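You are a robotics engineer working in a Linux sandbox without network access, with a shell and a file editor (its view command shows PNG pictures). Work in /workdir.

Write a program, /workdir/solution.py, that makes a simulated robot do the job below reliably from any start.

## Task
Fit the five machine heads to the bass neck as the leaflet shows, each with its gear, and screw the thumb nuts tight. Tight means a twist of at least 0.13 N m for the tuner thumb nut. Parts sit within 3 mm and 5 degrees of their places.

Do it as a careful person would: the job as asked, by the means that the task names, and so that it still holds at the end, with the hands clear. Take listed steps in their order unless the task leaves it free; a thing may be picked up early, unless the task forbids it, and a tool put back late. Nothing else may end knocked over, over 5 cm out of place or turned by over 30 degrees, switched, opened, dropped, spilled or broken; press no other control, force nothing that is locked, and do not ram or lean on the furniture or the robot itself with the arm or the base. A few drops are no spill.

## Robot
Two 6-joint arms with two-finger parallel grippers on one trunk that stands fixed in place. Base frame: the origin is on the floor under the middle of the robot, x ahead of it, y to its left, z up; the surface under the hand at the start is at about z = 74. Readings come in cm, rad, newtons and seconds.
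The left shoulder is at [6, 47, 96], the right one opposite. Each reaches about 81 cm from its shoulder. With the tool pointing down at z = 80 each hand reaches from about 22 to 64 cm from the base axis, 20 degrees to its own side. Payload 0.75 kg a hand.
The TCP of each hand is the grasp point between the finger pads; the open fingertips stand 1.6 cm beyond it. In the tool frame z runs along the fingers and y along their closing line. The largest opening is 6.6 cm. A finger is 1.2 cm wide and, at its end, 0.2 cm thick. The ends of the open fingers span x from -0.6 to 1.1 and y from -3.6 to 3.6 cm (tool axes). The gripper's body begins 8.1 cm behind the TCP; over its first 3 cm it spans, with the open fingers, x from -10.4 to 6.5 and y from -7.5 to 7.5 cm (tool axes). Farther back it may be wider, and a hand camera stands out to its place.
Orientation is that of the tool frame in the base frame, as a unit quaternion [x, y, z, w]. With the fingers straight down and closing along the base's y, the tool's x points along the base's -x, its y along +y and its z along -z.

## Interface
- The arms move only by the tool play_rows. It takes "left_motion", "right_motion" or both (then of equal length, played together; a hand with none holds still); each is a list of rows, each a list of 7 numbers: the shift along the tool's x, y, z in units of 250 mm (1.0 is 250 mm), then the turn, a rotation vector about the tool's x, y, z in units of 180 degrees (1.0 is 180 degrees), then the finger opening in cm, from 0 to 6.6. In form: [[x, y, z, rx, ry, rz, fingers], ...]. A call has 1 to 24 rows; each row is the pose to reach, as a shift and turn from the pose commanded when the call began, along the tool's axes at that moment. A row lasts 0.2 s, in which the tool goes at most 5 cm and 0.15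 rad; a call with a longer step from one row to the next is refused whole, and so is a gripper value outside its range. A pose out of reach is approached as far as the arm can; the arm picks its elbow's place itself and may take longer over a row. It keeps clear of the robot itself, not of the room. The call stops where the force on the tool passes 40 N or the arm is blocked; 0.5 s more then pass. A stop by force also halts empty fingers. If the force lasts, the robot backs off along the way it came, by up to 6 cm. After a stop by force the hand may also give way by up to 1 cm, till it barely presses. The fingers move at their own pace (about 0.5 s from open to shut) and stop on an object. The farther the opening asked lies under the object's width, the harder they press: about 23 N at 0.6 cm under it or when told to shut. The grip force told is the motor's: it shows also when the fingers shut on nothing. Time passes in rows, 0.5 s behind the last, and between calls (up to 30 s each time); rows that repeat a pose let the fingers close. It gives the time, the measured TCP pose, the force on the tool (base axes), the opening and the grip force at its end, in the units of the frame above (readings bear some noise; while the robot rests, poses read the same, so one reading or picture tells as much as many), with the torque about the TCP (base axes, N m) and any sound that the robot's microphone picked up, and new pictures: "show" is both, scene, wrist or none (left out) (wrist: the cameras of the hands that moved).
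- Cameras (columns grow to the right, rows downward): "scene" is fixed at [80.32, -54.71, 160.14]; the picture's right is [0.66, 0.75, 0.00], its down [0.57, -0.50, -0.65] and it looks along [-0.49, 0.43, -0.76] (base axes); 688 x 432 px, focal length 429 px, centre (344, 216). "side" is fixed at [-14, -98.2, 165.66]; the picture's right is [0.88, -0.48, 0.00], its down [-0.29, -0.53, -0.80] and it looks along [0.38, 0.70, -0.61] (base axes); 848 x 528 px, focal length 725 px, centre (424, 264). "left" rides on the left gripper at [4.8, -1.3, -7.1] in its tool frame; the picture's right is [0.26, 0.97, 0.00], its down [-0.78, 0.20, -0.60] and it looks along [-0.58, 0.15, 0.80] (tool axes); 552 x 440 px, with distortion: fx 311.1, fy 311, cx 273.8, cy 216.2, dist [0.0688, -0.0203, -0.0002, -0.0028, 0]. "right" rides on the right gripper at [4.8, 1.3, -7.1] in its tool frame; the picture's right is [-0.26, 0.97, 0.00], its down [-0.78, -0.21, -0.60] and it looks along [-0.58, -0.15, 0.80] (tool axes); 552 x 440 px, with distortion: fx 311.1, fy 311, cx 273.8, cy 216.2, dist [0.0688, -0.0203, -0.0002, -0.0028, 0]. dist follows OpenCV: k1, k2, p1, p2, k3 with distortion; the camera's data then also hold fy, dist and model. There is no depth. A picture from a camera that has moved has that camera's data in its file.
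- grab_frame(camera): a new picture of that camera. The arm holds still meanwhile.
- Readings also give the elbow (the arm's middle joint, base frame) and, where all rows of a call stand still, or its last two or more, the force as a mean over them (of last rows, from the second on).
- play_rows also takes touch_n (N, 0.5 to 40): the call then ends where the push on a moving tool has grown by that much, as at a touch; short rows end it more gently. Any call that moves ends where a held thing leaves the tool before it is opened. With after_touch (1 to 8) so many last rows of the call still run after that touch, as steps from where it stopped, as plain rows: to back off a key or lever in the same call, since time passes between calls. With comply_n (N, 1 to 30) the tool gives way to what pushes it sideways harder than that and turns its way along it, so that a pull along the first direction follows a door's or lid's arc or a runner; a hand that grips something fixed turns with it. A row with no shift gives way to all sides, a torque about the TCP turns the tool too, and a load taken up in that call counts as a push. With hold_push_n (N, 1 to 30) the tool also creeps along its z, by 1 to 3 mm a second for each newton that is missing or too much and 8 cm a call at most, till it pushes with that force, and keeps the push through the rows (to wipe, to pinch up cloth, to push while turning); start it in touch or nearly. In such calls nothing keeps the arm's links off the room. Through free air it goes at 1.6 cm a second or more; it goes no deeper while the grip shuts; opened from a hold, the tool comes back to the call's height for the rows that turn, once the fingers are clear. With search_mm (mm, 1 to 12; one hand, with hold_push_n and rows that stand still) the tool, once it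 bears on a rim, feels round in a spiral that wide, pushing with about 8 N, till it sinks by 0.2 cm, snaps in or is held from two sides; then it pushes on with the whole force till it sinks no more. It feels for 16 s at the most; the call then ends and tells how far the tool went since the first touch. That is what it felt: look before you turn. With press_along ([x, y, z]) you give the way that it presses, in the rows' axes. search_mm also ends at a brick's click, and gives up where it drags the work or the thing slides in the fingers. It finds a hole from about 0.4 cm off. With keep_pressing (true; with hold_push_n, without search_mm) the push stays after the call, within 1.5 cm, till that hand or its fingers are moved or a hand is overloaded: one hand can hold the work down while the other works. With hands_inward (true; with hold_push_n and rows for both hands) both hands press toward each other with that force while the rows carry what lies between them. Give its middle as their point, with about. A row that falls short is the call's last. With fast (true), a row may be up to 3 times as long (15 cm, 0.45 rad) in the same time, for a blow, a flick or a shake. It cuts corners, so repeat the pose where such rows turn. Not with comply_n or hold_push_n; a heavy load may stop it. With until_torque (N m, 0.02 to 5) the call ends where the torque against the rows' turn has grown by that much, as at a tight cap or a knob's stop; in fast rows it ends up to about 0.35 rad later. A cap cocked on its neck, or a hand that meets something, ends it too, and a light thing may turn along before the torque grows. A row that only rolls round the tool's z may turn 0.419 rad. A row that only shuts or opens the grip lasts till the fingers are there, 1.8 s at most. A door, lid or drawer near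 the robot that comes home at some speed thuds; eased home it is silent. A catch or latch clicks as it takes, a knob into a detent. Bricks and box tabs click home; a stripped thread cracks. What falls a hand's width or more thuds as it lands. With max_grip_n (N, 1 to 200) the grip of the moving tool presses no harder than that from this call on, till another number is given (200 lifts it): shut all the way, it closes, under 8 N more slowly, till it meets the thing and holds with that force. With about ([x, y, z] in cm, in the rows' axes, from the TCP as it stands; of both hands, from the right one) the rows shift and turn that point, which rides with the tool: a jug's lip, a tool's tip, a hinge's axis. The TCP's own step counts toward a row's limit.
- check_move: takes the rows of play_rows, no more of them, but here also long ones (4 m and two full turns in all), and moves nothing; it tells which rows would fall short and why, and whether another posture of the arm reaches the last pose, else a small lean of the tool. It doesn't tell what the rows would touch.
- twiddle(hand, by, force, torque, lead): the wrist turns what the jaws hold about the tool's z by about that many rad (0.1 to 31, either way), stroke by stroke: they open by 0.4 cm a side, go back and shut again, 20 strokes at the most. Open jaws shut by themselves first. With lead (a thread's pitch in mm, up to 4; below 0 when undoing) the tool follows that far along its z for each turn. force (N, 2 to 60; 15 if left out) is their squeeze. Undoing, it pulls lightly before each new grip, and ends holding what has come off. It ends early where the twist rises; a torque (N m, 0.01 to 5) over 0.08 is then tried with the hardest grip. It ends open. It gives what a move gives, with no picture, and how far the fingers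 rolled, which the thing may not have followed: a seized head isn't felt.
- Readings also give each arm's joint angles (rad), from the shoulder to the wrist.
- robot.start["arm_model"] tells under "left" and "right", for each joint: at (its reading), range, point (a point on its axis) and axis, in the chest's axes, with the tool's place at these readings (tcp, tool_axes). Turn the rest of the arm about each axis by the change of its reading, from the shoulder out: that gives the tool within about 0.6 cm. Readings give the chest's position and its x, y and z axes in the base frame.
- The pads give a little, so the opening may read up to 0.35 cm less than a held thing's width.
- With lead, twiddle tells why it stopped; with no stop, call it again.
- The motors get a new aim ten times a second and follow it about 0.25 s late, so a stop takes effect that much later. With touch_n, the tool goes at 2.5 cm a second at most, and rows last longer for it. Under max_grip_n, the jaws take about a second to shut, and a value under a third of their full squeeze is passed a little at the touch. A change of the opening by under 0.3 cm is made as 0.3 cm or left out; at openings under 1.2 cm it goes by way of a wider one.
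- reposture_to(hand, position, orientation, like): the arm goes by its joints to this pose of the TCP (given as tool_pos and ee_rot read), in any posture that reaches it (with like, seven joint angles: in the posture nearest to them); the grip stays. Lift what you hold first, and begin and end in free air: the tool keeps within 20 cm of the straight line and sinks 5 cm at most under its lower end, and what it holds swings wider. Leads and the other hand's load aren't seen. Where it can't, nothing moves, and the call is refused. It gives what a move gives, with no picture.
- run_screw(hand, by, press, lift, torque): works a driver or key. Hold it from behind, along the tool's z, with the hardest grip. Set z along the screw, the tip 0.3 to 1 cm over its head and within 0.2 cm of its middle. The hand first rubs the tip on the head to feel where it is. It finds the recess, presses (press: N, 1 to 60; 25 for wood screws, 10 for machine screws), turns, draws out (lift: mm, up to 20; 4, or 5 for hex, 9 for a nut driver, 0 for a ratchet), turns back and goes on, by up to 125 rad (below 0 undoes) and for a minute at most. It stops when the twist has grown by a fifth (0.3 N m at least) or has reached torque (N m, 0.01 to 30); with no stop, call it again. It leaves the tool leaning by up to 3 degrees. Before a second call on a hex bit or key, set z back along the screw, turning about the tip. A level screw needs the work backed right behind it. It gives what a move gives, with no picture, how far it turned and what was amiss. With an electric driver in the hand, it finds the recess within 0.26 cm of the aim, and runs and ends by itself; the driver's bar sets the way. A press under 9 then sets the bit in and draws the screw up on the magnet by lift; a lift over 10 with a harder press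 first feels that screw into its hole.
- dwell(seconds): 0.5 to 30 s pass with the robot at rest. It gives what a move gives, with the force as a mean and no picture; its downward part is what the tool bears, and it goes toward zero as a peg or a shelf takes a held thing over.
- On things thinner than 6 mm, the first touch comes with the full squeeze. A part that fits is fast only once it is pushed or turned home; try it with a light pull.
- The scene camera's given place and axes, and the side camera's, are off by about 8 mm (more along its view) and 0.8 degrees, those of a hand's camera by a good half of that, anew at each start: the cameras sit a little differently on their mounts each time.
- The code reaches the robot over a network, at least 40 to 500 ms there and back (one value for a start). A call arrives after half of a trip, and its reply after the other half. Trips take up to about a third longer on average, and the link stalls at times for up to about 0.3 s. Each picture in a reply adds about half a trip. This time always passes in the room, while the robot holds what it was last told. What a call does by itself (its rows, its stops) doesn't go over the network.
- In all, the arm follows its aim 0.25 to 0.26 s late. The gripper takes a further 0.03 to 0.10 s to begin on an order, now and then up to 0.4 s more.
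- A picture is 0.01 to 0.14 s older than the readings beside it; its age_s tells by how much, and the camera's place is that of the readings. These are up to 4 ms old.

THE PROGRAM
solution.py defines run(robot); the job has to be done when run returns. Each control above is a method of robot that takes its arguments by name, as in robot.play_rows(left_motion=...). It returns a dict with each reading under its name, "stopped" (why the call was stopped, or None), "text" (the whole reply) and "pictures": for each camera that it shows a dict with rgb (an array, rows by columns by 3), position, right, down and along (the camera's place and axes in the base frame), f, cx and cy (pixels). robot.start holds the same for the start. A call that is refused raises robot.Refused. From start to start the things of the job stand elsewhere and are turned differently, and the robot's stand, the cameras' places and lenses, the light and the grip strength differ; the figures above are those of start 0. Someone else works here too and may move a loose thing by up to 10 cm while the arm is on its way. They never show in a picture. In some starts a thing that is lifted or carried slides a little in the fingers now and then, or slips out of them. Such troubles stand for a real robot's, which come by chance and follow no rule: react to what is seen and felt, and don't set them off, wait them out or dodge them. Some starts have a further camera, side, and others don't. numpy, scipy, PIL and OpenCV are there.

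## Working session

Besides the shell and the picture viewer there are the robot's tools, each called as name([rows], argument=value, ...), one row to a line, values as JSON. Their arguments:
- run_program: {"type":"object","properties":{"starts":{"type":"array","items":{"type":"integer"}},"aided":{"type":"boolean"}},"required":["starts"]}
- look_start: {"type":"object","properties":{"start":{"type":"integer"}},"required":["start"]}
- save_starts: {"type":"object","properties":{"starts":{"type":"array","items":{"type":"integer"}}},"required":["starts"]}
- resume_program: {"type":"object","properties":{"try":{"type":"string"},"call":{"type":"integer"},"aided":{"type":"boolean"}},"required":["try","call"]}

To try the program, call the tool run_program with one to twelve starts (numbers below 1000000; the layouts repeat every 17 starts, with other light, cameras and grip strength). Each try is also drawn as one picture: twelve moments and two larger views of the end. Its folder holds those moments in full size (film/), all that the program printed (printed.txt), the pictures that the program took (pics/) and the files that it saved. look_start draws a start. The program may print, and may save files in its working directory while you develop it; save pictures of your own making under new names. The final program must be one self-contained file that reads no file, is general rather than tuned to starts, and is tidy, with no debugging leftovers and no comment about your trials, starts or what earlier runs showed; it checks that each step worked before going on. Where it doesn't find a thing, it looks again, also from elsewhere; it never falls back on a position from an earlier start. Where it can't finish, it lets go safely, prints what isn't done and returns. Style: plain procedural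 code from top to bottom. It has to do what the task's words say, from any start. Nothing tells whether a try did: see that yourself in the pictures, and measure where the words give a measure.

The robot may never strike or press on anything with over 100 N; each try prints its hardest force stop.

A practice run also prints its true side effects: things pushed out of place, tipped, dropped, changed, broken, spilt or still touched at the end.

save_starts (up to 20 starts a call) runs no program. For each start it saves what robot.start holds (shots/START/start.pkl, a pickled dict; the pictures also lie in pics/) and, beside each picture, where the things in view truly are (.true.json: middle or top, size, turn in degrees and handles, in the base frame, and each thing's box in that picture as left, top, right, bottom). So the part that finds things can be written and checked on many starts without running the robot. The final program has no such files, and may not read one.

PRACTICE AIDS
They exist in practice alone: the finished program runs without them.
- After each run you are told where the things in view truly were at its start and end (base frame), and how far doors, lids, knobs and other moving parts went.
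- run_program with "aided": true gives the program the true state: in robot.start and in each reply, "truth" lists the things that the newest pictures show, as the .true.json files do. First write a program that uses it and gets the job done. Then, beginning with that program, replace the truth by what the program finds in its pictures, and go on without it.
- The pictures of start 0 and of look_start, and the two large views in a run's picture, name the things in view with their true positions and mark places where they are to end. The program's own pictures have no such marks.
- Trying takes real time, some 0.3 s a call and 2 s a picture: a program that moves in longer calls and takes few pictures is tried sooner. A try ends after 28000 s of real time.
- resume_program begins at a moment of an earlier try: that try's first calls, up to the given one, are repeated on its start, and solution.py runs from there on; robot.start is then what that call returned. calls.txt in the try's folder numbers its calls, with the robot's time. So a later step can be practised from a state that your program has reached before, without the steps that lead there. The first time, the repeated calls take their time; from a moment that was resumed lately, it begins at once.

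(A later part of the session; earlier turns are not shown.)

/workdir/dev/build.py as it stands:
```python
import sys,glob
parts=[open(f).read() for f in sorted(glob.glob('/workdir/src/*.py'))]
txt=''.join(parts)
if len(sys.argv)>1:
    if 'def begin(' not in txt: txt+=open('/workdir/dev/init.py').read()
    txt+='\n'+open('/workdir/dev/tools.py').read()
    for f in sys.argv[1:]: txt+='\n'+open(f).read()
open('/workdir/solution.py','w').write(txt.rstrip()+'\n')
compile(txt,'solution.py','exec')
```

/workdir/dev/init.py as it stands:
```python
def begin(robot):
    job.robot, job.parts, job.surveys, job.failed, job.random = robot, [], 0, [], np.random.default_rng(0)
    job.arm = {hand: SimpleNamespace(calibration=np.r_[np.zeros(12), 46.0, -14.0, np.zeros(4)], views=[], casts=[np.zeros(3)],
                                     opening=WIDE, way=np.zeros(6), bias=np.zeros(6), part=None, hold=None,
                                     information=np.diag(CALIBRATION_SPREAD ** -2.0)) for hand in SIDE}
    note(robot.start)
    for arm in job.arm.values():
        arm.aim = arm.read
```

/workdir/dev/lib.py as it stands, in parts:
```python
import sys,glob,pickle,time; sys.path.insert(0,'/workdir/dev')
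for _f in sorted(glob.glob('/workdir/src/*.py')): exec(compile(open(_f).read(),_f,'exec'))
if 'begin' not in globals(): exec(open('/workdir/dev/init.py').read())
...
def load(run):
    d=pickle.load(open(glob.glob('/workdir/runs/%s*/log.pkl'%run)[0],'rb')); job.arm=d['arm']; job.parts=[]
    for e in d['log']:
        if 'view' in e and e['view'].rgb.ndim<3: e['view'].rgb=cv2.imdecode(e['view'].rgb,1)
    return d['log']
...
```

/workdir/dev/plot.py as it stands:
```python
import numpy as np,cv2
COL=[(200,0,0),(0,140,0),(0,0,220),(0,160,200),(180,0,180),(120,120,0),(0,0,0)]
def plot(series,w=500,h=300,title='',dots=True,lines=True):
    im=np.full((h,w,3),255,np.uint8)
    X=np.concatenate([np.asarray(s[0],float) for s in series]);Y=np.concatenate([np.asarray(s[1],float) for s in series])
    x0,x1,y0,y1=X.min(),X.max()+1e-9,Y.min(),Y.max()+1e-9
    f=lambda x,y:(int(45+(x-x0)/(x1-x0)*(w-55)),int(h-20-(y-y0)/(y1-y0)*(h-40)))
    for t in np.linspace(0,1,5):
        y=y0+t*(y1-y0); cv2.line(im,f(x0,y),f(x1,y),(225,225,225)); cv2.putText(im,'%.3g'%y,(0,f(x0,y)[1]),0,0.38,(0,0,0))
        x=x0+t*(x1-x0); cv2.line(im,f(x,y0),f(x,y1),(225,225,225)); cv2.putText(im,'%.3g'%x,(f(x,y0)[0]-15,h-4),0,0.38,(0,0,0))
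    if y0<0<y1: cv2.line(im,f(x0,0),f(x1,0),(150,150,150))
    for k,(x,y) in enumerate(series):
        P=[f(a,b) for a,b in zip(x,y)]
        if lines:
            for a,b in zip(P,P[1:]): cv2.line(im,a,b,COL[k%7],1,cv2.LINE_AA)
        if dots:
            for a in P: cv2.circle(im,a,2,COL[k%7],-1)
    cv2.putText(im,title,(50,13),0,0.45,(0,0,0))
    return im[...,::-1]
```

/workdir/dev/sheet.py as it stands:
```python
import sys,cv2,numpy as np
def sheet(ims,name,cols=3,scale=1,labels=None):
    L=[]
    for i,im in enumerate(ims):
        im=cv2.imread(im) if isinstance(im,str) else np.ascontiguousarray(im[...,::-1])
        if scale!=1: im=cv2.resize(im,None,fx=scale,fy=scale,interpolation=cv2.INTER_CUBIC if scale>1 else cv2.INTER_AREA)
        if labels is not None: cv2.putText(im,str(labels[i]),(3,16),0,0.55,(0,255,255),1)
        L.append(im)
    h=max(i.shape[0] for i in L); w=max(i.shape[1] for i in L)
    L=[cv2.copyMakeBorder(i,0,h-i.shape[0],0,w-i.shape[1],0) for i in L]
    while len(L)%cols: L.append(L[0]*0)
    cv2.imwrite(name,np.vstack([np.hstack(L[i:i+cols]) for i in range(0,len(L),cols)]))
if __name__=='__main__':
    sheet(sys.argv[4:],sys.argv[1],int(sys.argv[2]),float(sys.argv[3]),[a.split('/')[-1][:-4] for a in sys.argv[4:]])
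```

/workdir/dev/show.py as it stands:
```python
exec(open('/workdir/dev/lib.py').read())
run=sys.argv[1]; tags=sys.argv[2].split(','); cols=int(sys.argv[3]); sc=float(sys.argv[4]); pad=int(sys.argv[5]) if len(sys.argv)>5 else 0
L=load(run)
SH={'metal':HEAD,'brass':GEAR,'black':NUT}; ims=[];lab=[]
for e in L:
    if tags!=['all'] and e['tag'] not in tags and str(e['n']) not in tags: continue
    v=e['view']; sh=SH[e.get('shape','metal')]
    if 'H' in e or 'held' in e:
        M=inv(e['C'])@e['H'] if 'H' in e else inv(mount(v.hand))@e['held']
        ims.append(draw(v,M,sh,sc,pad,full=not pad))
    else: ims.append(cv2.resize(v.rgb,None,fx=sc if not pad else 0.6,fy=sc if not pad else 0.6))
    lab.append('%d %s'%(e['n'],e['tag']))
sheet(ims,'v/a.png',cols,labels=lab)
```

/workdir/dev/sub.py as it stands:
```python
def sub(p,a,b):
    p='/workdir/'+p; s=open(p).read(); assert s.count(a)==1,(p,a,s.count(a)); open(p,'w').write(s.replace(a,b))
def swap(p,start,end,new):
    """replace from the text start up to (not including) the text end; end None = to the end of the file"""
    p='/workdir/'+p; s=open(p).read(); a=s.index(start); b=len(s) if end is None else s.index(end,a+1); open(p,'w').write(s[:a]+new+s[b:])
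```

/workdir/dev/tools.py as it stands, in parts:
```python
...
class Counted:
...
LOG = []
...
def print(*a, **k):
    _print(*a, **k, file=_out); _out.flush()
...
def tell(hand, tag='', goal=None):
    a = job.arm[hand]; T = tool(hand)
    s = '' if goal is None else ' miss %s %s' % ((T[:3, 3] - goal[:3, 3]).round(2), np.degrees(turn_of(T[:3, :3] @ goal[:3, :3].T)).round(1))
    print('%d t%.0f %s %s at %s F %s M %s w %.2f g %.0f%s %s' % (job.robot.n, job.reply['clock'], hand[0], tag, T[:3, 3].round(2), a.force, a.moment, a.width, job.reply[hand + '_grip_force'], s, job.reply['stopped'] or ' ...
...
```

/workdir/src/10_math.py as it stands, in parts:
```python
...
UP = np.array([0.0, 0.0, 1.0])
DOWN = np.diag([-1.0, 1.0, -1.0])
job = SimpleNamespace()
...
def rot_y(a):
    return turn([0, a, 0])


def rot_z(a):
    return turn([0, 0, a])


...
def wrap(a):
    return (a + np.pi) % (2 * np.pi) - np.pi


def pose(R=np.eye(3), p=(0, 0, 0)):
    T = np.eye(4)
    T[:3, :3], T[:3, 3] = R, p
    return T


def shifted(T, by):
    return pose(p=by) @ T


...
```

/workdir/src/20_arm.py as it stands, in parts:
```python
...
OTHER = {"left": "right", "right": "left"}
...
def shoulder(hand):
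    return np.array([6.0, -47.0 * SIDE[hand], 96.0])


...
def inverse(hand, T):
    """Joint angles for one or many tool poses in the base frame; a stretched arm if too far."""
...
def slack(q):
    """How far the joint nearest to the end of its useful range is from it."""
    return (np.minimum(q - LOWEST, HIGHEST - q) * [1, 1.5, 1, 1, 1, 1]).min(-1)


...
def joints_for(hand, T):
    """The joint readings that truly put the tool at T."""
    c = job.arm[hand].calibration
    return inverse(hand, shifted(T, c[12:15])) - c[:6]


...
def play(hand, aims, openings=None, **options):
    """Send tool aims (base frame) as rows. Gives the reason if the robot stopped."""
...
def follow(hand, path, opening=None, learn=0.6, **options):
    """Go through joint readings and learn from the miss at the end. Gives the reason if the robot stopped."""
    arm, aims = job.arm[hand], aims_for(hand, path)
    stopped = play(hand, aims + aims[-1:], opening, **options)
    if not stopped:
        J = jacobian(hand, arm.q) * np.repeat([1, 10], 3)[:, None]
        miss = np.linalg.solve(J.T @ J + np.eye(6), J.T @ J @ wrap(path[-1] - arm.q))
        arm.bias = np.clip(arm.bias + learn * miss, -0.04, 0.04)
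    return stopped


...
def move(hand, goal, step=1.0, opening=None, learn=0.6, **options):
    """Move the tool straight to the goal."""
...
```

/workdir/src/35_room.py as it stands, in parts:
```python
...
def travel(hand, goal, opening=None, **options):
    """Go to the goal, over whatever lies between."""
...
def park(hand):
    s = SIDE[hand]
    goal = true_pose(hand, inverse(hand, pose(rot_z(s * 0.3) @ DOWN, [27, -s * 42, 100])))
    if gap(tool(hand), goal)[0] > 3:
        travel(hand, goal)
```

```bash
cd /workdir; grep -E "^(PLAN|SEAT|Trying|  !|checkpoint|machine|Skipped)" runs/030_start0/out.txt | cut -c1-170; grep -E "^(PLAN|SEAT|Trying|  !|checkpoint|Skipped)" runs/030_start5/out.txt | cut -c1-150
```

```text
checkpoint over call 71 clock 142.9
machine head [-7.9 51.3 76.6] 0.73
machine head [-7.3 18.8 76.9] 0.65
machine head [-6.6 32.9 77. ] 0.62
machine head [ 5.6 44.2 77. ] 0.56
PLAN 77 machine head 0 right stud 20.0 [-5.6 18.8 77.6] tilt 57.0 [ 6.1 17.4 79.2] 0.79 q 0.66
SEAT machine head 0 [ 0.09 -0.01  0.14] [0.3 0.6 0. ] q 0.73
PLAN 114 machine head 1 right stud 28.0 [-5.9 31.4 77.6] tilt 57.0 [ 6.1 11.6 79.2] 0.9 q 0.60
SEAT machine head 1 [0.1  0.   0.04] [ 1.1 -1.2  1.3] q 0.70
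PLAN 150 machine head 2 left stud 28.0 [ 4.5 43.  77.6] tilt 57.0 [ 1.9  9.6 79.2] 0.85 q 0.48
  ! 159 play_rows left joints allow a turn about the tool's z of: [1.92, -4.189] | stopped in row 8 (left hand): the held thing left the tool; the commanded pose is now t
Trying again: the left hand was stopped: stopped in row 8 (left hand): the held thing left the tool; the commanded pose is now the measured one
PLAN 165 machine head 2 left stud -28.0 [-7.7 53.  77.2] tilt 27.0 [ 1.9  9.6 79.2] 0.82 q 0.65
  ! 200 play_rows left joints allow a turn about the tool's z of: [2.793, -3.316] | stopped in row 1 (left hand): the held thing left the tool; the commanded pose is now 
Trying again: the left hand was stopped: stopped in row 1 (left hand): the held thing left the tool; the commanded pose is now the measured one
Trying again: no machine head lies where one was seen
Skipped a view: the right hand's camera can't get a view
Skipped a view: the right hand's camera can't get a view
Skipped a view: the left hand's camera can't get a view
Trying again: no hand can get hold of the machine head
Trying again: no machine head lies where one was seen
Trying again: no machine head lies where one was seen
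Trying again: no hand can get hold of the machine head
Trying again: no machine head lies where one was seen
Trying again: no hand can get hold of the machine head
Trying again: no hand can get hold of the machine head
Trying again: no hand can get hold of the machine head
Trying again: no hand can get hold of the machine head
checkpoint over call 70 clock 137.0
PLAN 76 machine head 0 right stud 46.0 [-14.1  17.1  77.6] tilt 57.0 [ 6.1 17.4 79.2] 1.22 q 0.69
Trying again: the machine head doesn't go in
PLAN 194 machine head 0 left stud and worm 0.0 [ 8.6 33.1 78.6] tilt 17.0 [ 6.1 17.4 79.2] 0.02 q 0.74
SEAT machine head 0 [ 0.09 -0.09  0.02] [-0.8 -0.6 -0.4] q 0.76
PLAN 227 machine head 1 left plate -28.0 [ 1.3 35.2 77.6] tilt 57.0 [-7.4 27.5 77.5] 2.03 q 0.68
PLAN 250 machine head 1 right stud 20.0 [-7.3 27.8 77.6] tilt 58.0 [ 6.1 11.6 79.2] 0.78 q 0.67
SEAT machine head 1 [ 0.14  0.01 -0.03] [ 0.8 -0.5 -0.1] q 0.73
PLAN 289 machine head 2 left stud 20.0 [-7.3 20.9 77.6] tilt 57.0 [ 1.9  9.6 79.2] 0.78 q 0.70
SEAT machine head 2 [-0.12  0.   -0.01] [-0.1 -1.2  1.3] q 0.76
PLAN 322 machine head 3 left stud and worm 20.0 [13.5 54.2 76.9] tilt 40.0 [ 1.9 15.4 79.2] 0.23 q 0.68
SEAT machine head 3 [-0.06 -0.02  0.02] [ 0.4 -0.3  0.2] q 0.77
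PLAN 365 machine head 4 left stud -10.0 [-7.7 60.3 76.4] tilt 56.0 [ 1.9 21.2 79.2] 0.75 q 0.63
SEAT machine head 4 [ 0.03 -0.05  0.04] [-0.1 -0.1 -3.1] q 0.76
checkpoint metal call 396 clock 799.9
Trying again: the right hand's camera can't get a view
Trying again: no gear lies where one was seen
PLAN 412 gear 0 right rim -20.0 [-6.2 -3.5 76.1] tilt 0.0 [ 6.2 17.3 80.2] 0.12 q 0.94
SEAT gear 0 [-0.03  0.06  0.08] [-3.4  0.9  0.9] q 0.89
PLAN 452 gear 1 right rim -10.0 [-6.1 -9.1 76.1] tilt 0.0 [ 6.2 11.6 80.2] 0.03 q 0.90
SEAT gear 1 [-0.12 -0.01  0.1 ] [4.2 3.5 0.7] q 0.80
Trying again: no gear lies where one was seen
Trying again: no gear lies where one was seen
Trying again: the right hand's camera can't get a view
PLAN 505 gear 2 right rim 0.0 [ -6.1 -14.7  76.1] tilt 0.0 [ 1.8  9.6 80.2] 0.0 q 0.86
SEAT gear 2 [ 0.15 -0.13  0.09] [-2.9  2.4 -1.3] q 0.73
Trying again: no gear lies where one was seen
PLAN 540 gear 3 right rim 10.0 [ -6.1 -20.3  76.1] tilt 0.0 [ 1.8 15.4 80.2] 0.03 q 0.85
SEAT gear 3 [ 0.17 -0.05  0.04] [-0.   2.   1.1] q 0.86
PLAN 576 gear 4 right rim 20.0 [ -6.1 -25.9  76.1] tilt 0.0 [ 1.9 21.1 80.2] 0.13 q 0.90
SEAT gear 4 [ 0.08 -0.03  0.1 ] [3.4 0.6 1.7] q 0.87
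checkpoint brass call 599 clock 1219.3
```

```bash
cd /workdir && grep -E "^(PLAN|SEAT|Trying|  !|checkpoint|Skipped)" runs/030_start9/out.txt | cut -c1-130 | head -70
```

```text
checkpoint over call 72 clock 152.8
PLAN 79 machine head 0 left stud 10.0 [12.  34.6 78.7] tilt 1.0 [-9.2 14.4 77.5] 2.47 q 0.76
PLAN 102 machine head 0 right stud 41.0 [-9.  14.4 77.7] tilt 58.0 [ 6.1 17.4 79.2] 1.11 q 0.71
Trying again: the machine head doesn't go in
PLAN 211 machine head 0 left plate -20.0 [-5.6 32.2 77.7] tilt 58.0 [-9.2  8.4 77.5] 2.35 q 0.67
PLAN 237 machine head 0 right stud 41.0 [-9.1  8.3 77.5] tilt 57.0 [ 6.1 17.4 79.2] 1.11 q 0.70
Trying again: the machine head doesn't go in
PLAN 345 machine head 0 left stud 10.0 [12.  41.8 78.7] tilt 0.0 [-10.5   3.4  77.5] 2.49 q 0.69
PLAN 371 machine head 0 right stud -41.0 [-10.3   3.   77.5] tilt 57.0 [ 6.1 17.4 79.2] 1.13 q 0.66
SEAT machine head 0 [0.29 0.12 0.08] [ 0.8 -0.2  1.5] q 0.70
Trying again: the machine head doesn't sit right
PLAN 473 machine head 0 left stud and worm 20.0 [ 6.3 17.5 79.2] tilt 1.0 [ 6.1 17.4 79.2] 0.13 q 0.68
SEAT machine head 0 [0.22 0.05 0.03] [-0.7 -0.7 -0.3] q 0.73
PLAN 508 machine head 1 right stud 28.0 [-6.4 15.7 77.6] tilt 57.0 [ 6.1 11.6 79.2] 0.89 q 0.69
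SEAT machine head 1 [0.11 0.12 0.16] [-0.4 -1.3 -4.1] q 0.75
PLAN 547 machine head 2 left stud 28.0 [-6.4 21.4 77.7] tilt 56.0 [ 1.9  9.6 79.2] 0.84 q 0.66
SEAT machine head 2 [0.08 0.11 0.  ] [ 2.  -1.7 -0.1] q 0.65
PLAN 603 machine head 3 left stud 41.0 [12.5 59.5 76.2] tilt 57.0 [ 1.9 15.4 79.2] 1.07 q 0.50
SEAT machine head 3 [0.11 0.13 0.18] [ 1.3  0.5 -3.1] q 0.76
PLAN 647 machine head 4 left stud -10.0 [-6.6 59.8 76.3] tilt 58.0 [ 1.9 21.2 79.2] 0.75 q 0.59
SEAT machine head 4 [0.15 0.1  0.1 ] [ 0.2 -0.5 -2.2] q 0.72
checkpoint metal call 681 clock 1375.8
Trying again: the right hand's camera can't get a view
PLAN 690 gear 0 right rim 41.0 [-6.2 -3.5 76.1] tilt 0.0 [ 6.3 17.5 80.2] 0.54 q 0.82
SEAT gear 0 [-0.1   0.09 -0.06] [-0.1 -0.4  0.1] q 0.76
Trying again: the right hand's camera can't get a view
PLAN 720 gear 1 right rim -28.0 [-6.1 -9.2 76.1] tilt 0.0 [ 6.2 11.7 80.2] 0.24 q 0.85
SEAT gear 1 [ 0.03 -0.04  0.09] [-2.2 -0.3  2.7] q 0.70
PLAN 760 gear 2 right rim -20.0 [ -6.1 -14.7  76.1] tilt 0.0 [ 2.   9.7 80.2] 0.12 q 0.90
SEAT gear 2 [ 0.1  -0.03  0.04] [-2.2  3.3  1.2] q 0.83
Trying again: no hand can get hold of the gear
PLAN 800 gear 3 right rim 28.0 [ -6.2 -20.3  76.1] tilt 0.0 [ 2.  15.5 80.2] 0.24 q 0.84
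SEAT gear 3 [ 0.12 -0.03  0.03] [-4.1  0.4  1.1] q 0.70
Trying again: the right hand's camera can't get a view
PLAN 836 gear 4 right rim -41.0 [ -6.1 -25.9  76.1] tilt 0.0 [ 2.  21.3 80.2] 0.57 q 0.86
SEAT gear 4 [ 0.04 -0.    0.02] [-6.8  1.6 -0.7] q 0.85
Trying again: the gear doesn't sit right
Trying again: no gear lies where one was seen
Trying again: the left hand's camera can't get a view
Trying again: the right hand's camera can't get a view
Trying again: no gear lies where one was seen
Trying again: the left hand's camera can't get a view
Trying again: the right hand's camera can't get a view
Trying again: the left hand's camera can't get a view
Trying again: the right hand's camera can't get a view
Trying again: the left hand's camera can't get a view
Trying again: the right hand's camera can't get a view
```

```bash
cd /workdir && awk '/^PLAN 102/{f=1} f{print} /^Trying/{if(f)exit}' runs/030_start9/out.txt | sed 's/ M \[[^]]*\]//; s/ w [0-9.]* g [0-9]* $//' | cut -c1-120 | head -48; rm -f v/a.png; python3 dev/show.py 030_start9 115,117,119,135,136,137,138,150,151,152,153,154,155,156,157,158 4 0.55
```

```text
PLAN 102 machine head 0 right stud 41.0 [-9.  14.4 77.7] tilt 58.0 [ 6.1 17.4 79.2] 1.11 q 0.71
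   last look q 0.79 [-0.09 -0.   -0.13] 2.1
   last look q 0.77 [-0.02 -0.   -0.  ] 0.4
110 t274 r at part at [-10.3   14.25  79.1 ] F [ -6.2 -10.4   3. ] w 1.90 g 0 miss [-0.07 -0.   -0.05] [0.2 0.2 0.1] 
111 t275 r shut at [-10.29  14.29  79.08] F [-3.6 -7.3  3.5] w 0.62 g 33 miss [-0.06  0.04 -0.07] [0.4 0.2 0. ] 
   hold n 214 share 0.85 like 0.77 w 0.62 [ 0.09 -0.04 -0.11] [ 1.2 -0.7  0.3]
   hold n 214 share 0.88 like 0.76 w 0.62 [ 0.1  -0.09  0.06] [-0.9  0.2  0.9]
116 t286 r lower 3.80 got [-0.07  0.11  3.49] at [ 5.43 16.73 84.28] F [15.8 16.9 -4.8]
   hold n 211 share 0.88 like 0.77 w 0.62 [ 0.09 -0.06 -0.  ] [-0.5 -0.3  0.6]
   holes []
118 t288 r lower 3.55 got [-0.17 -0.09  3.41] at [ 5.37 16.51 84.27] F [-8.9 -9.9  1.3]
119 t289 r lower 3.45 got [ 0.06 -0.12  3.26] at [ 5.58 16.48 84.12] F [-15.5 -15.9   1.5]
120 t290 r lower 3.35 got [ 0.   -0.01  3.33] at [ 5.53 16.58 84.18] F [ 6.9  6.5 -4.7]
121 t292 r lower 2.45 got [0.18 0.07 2.75] at [ 5.69 16.66 83.6 ] F [-1.  -2.1  2.6]
122 t294 r lower 3.75 got [-0.02  0.03  3.41] at [ 5.65 16.61 84.26] F [ 2.8  3.6 -6.6]
123 t295 r lower 3.55 got [-0.1  -0.03  3.37] at [ 5.56 16.56 84.23] F [-2.6 -2.6 -6.1]
124 t296 r lower 3.45 got [-0.01  0.07  3.42] at [ 5.65 16.66 84.28] F [-14.2 -12.4   1.9]
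125 t298 r lower 2.45 got [0.23 0.27 3.44] at [ 5.88 16.84 84.28] F [-13.4 -12.1   4.9]
126 t300 r lower 3.75 got [0.23 0.1  4.02] at [ 5.59 16.69 84.87] F [15.3 15.  -6. ]
127 t301 r lower 3.55 got [0.07 0.21 3.99] at [ 5.44 16.79 84.84] F [5.1 4.  1.5]
128 t302 r lower 3.45 got [0.04 0.1  3.53] at [ 5.42 16.69 84.38] F [-6.  -6.   1.5]
129 t303 r lower 3.35 got [0.09 0.01 3.39] at [ 5.46 16.61 84.25] F [16.5 17.3 -5.6]
130 t306 r lower 2.45 got [0.26 0.15 3.36] at [ 5.62 16.72 84.19] F [0.8 2.9 6. ]
131 t307 r lower 3.75 got [-0.16 -0.07  3.44] at [ 5.44 16.65 84.3 ] F [-16.3 -15.6   1.7]
   hold n 222 share 0.86 like 0.79 w 0.62 [ 0.03 -0.12 -0.  ] [-7.7  3.7  0.7]
133 t311 r lower 3.55 got [-0.07  0.02  3.46] at [ 5.47 16.61 84.18] F [14.7 14.7 -6.3]
134 t312 r lower 3.45 got [0.   0.03 3.59] at [ 5.54 16.6  84.29] F [13.  13.7 -6. ]
135 t313 r lower 3.35 got [ 0.05 -0.08  3.38] at [ 5.57 16.5  84.08] F [-0.3 -1.3  1.4]
136 t315 r lower 2.45 got [0.23 0.09 3.41] at [ 5.72 16.65 84.1 ] F [-6.5 -4.2  7.4]
137 t316 r lower 3.75 got [0.05 0.04 3.65] at [ 5.42 16.39 84.35] F [13.8 12.4 -6.9]
138 t318 r lower 3.55 got [ 0.02 -0.    3.66] at [ 5.41 16.33 84.36] F [-2.6 -1.3  1.9]
139 t319 r lower 3.45 got [ 0.1  -0.12  3.47] at [ 5.47 16.23 84.18] F [-3.5 -5.8  3.1]
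140 t320 r lower 3.35 got [0.   0.03 3.49] at [ 5.39 16.36 84.19] F [-2.9 -2.9  2.4]
141 t322 r lower 2.45 got [0.13 0.2  3.33] at [ 5.5  16.52 84.02] F [-7.1 -4.7  6.7]
142 t323 r lower 3.75 got [-0.1  -0.15  3.38] at [ 5.29 16.44 84.09] F [-2.7 -2.4 -4.4]
143 t324 r lower 3.55 got [-0.04 -0.08  3.47] at [ 5.34 16.5  84.19] F [-3.2 -2.9  2.6]
144 t326 r lower 3.45 got [-0.05 -0.02  3.41] at [ 5.34 16.56 84.11] F [-12.2  -9.3   4.1]
145 t328 r lower 2.45 got [0.21 0.24 3.31] at [ 5.58 16.81 84.  ] F [-7.8 -6.6  7.3]
146 t329 r lower 3.75 got [-0.12  0.09  3.36] at [ 5.42 16.44 84.08] F [ 8.   7.4 -7.1]
147 t330 r lower 3.55 got [-0.07  0.16  3.44] at [ 5.46 16.49 84.15] F [13.8 13.6 -6.3]
148 t331 r lower 3.45 got [0.01 0.03 3.44] at [ 5.54 16.36 84.14] F [ 4.4  5.6 -5.3]
149 t334 r lower 2.45 got [0.24 0.2  3.32] at [ 5.75 16.52 84.01] F [1.4 1.1 5.6]
150 t335 r lower 3.75 got [-0.15 -0.17  3.42] at [ 5.58 16.3  84.13] F [-3.9 -2.1 -5.3]
   hold n 245 share 0.25 like 0.42 w 0.62 [-0.04  0.1  -0.68] [ 5.1  4.7 -1.8]
152 t337 r lower 3.55 got [-0.08 -0.08  3.34] at [ 5.66 16.38 84.06] F [-12.7  -9.    4.1]
153 t338 r lower 3.45 got [-0.07 -0.07  3.33] at [ 5.66 16.4  84.05] F [-12.3 -12.    4.3]
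154 t339 r lower 3.35 got [-0.01  0.    3.33] at [ 5.72 16.47 84.04] F [-7.7 -5.2  2.8]
155 t341 r lower 2.45 got [0.16 0.16 3.27] at [ 5.88 16.6  83.97] F [-7.1 -3.7  5.7]
```

View /workdir/v/a.png

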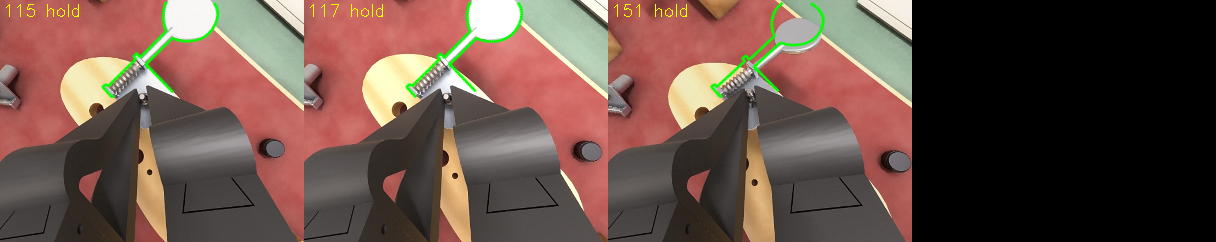

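```bash
cd /workdir && python3 - <<'E'
import sys; sys.path.insert(0,'/workdir/dev')
from sub import *
sub('src/20_arm.py','''    stopped = play(hand, aims + aims[-1:], opening, **options)
''','''    q0 = arm.q  # DEV
    stopped = play(hand, aims + aims[-1:], opening, **options)
    LOG.append(dict(tag='follow', hand=hand, n=job.robot.n, q0=q0, path=np.array(path), aims=inverse(hand, np.array(aims)), q=arm.q, way=arm.way.copy(), bias=arm.bias.copy(), stopped=stopped, held=bool(arm.part), force=arm.force))  # DEV
''')
s=open('/workdir/dev/lib.py').read().replace("import sys,glob,pickle,time;","LOG=[]\nimport sys,glob,pickle,time;"); open('/workdir/dev/lib.py','w').write(s)
sub('dev/show.py',"for e in L:\n","for e in L:\n    if 'view' not in e: continue\n")
E
cat > exp/e16.py <<'E'
@guarded
def run(robot):
    st=int(_os.getcwd().split('start')[-1]) if 'start' in _os.getcwd() else 9
    begin(Counted(robot))
    park('right'); park('left')
    rng=np.random.default_rng(1)
    for hand,(x,y),lean in [('right',(54,5),0.72),('right',(54,5),-0.72),('right',(50,-3),-0.3),('left',(52,3),0.5),('left',(42,10),-0.2)]:
        park(OTHER[hand])
        d=np.array([x,y])-shoulder(hand)[:2]; az=np.arctan2(d[1],d[0])+0.25
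        R=rot_z(az+(0 if lean>0 else np.pi))@rot_z(np.pi)@DOWN@rot_y(lean)
        T0=pose(R,np.array([x,y,88.0])-job.arm[hand].calibration[12:15])
        print(hand,joints_for(hand,T0))
        if slack(joints_for(hand,T0))<0: continue
        travel(hand,T0)
        for k in range(30):
            T=shifted(T0,rng.normal(size=3)*[0.12,0.12,0.5]*(k%3==0)-UP*0.3*(k%3)) if k%3==0 else shifted(T,-0.35*UP)
            move(hand,T,0.3); tell(hand,'',T)
E
python3 dev/build.py exp/e16.py
```

```text
(no output)
```

run_program(starts=[9,22])

```text
start 9: the program ran to its end; ended at 244 s after 162 calls; force stops 0; side effects: none; picture: runs/031_start9/film.png
truly, at the start (base frame, cm): machine head middle [62.2, 44.7, 75.2], turned 29.0 degrees; tuner gear middle [41.9, -16.0, 76.4], turned -90.0 degrees; machine head middle [57.4, 28.2, 77.9], turned -90.0 degrees; tuner gear middle [41.9, -21.6, 76.4], turned -90.0 degrees; machine head middle [57.4, 21.0, 77.9], turned -90.0 degrees; tuner gear middle [41.9, -27.2, 76.4], turned -90.0 degrees; machine head middle [44.0, 46.0, 75.2], turned 58.0 degrees; tuner gear middle [41.9, -32.8, 76.4], turned -90.0 degrees; machine head middle [40.8, 21.9, 76.5], turned -149.0 degrees; tuner gear middle [41.9, -38.4, 76.4], turned -90.0 degrees; tuner thumb nut middle [59.9, -5.3, 75.8], turned -117.0 degrees; tuner thumb nut middle [43.1, -10.2, 75.8], turned -81.0 degrees; tuner thumb nut middle [41.3, -2.0, 75.8], turned 147.0 degrees; tuner thumb nut middle [56.3, -27.4, 75.8], turned -75.0 degrees; tuner thumb nut middle [37.8, -45.0, 75.8], turned 66.0 degrees; neck work board middle [48.1, -12.5, 76.3], turned -90.0 degrees
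truly, at the end (base frame, cm): machine head middle [62.2, 44.7, 75.2], turned 29.0 degrees; tuner gear middle [41.9, -16.0, 76.4], turned -90.0 degrees; machine head middle [57.4, 28.2, 77.9], turned -90.0 degrees; tuner gear middle [41.9, -21.6, 76.4], turned -90.0 degrees; machine head middle [57.4, 21.0, 77.9], turned -90.0 degrees; tuner gear middle [41.9, -27.2, 76.4], turned -90.0 degrees; machine head middle [44.0, 46.0, 75.2], turned 58.0 degrees; tuner gear middle [41.9, -32.8, 76.4], turned -90.0 degrees; machine head middle [40.8, 21.9, 76.5], turned -149.0 degrees; tuner gear middle [41.9, -38.4, 76.4], turned -90.0 degrees; tuner thumb nut middle [59.9, -5.3, 75.8], turned -117.0 degrees; tuner thumb nut middle [43.1, -10.2, 75.8], turned -81.0 degrees; tuner thumb nut middle [41.3, -2.0, 75.8], turned 147.0 degrees; tuner thumb nut middle [56.3, -27.4, 75.8], turned -75.0 degrees; tuner thumb nut middle [37.8, -45.0, 75.8], turned 66.0 degrees; neck work board middle [48.1, -12.5, 76.3], turned -90.0 degrees

start 22: the program ran to its end; ended at 241 s after 162 calls; force stops 0; side effects: none; picture: runs/031_start22/film.png
truly, at the start (base frame, cm): machine head middle [50.9, 43.9, 75.1], turned -163.0 degrees; tuner gear middle [31.9, -16.0, 76.4], turned -90.0 degrees; machine head middle [36.8, 23.4, 76.5], turned -111.0 degrees; tuner gear middle [31.9, -21.6, 76.4], turned -90.0 degrees; machine head middle [48.3, 23.0, 77.8], turned 135.0 degrees; tuner gear middle [31.9, -27.2, 76.4], turned -90.0 degrees; machine head middle [33.2, 47.3, 75.2], turned 74.0 degrees; tuner gear middle [31.9, -32.8, 76.4], turned -90.0 degrees; machine head middle [22.3, 6.4, 75.8], turned -121.0 degrees; tuner gear middle [31.9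, -38.4, 76.4], turned -90.0 degrees; tuner thumb nut middle [27.0, -5.8, 75.8], turned 24.0 degrees; tuner thumb nut middle [36.9, -22.9, 75.8], turned -174.0 degrees; tuner thumb nut middle [47.4, -12.4, 75.8], turned -123.0 degrees; tuner thumb nut middle [26.4, -14.4, 75.8], turned 69.0 degrees; tuner thumb nut middle [28.0, -40.3, 75.8], turned -95.0 degrees; bass neck middle [41.8, -25.9, 77.9], turned -90.0 degrees
truly, at the end (base frame, cm): machine head middle [50.9, 43.9, 75.1], turned -163.0 degrees; tuner gear middle [31.9, -16.0, 76.4], turned -90.0 degrees; machine head middle [36.8, 23.4, 76.5], turned -111.0 degrees; tuner gear middle [31.9, -21.6, 76.4], turned -90.0 degrees; machine head middle [48.3, 23.0, 77.8], turned 135.0 degrees; tuner gear middle [31.9, -27.2, 76.4], turned -90.0 degrees; machine head middle [33.2, 47.3, 75.2], turned 74.0 degrees; tuner gear middle [31.9, -32.8, 76.4], turned -90.0 degrees; machine head middle [22.3, 6.4, 75.8], turned -121.0 degrees; tuner gear middle [31.9, -38.4, 76.4], turned -90.0 degrees; tuner thumb nut middle [27.0, -5.8, 75.8], turned 24.0 degrees; tuner thumb nut middle [36.9, -22.9, 75.8], turned -174.0 degrees; tuner thumb nut middle [47.4, -12.4, 75.8], turned -123.0 degrees; tuner thumb nut middle [26.4, -14.4, 75.8], turned 69.0 degrees; tuner thumb nut middle [28.0, -40.3, 75.8], turned -95.0 degrees; neck work board middle [38.1, -12.5, 76.3], turned -90.0 degrees
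```

```bash
cd /workdir && cat > /tmp/a.py <<'E'
exec(open('/workdir/dev/lib.py').read())
ims=[]
for run in ('031_start9','031_start22'):
    L=[e for e in load(run) if e['tag']=='follow']
    q0=np.array([e['q0'] for e in L]); q=np.array([e['q'] for e in L]); aim=np.array([e['aims'][-1] for e in L]); mv=q-q0
    for j in range(6):
        up=mv[:,j]>0.0004; dn=mv[:,j]<-0.0004; st=~up&~dn; k=np.arange(len(L)); d=1000*wrap(aim-q)[:,j]
        if run=='031_start9' or j in (0,1,2): ims.append(plot([(k[m],d[m]) for m in (up,dn,st)],420,250,'%s q%d aim-q (red up, green down, blue stuck)'%(run[-2:],j+1),lines=False))
sheet(ims,'v/a.png',3)
E
rm -f v/a.png; python3 /tmp/a.py; grep -E "^(left|right)" runs/031_start9/out.txt
```

```text
right [0.769 0.994 0.722 0.295 0.752 2.69 ]
right [ 0.769  0.994  0.722  0.295  0.752 -0.452]
right [ 0.76   0.868  0.828  0.088  1.158 -0.299]
left [ 0.807  0.782  1.043 -0.187  0.844 -2.757]
left [ 0.82   0.519  1.446 -0.064  0.985  0.301]
```

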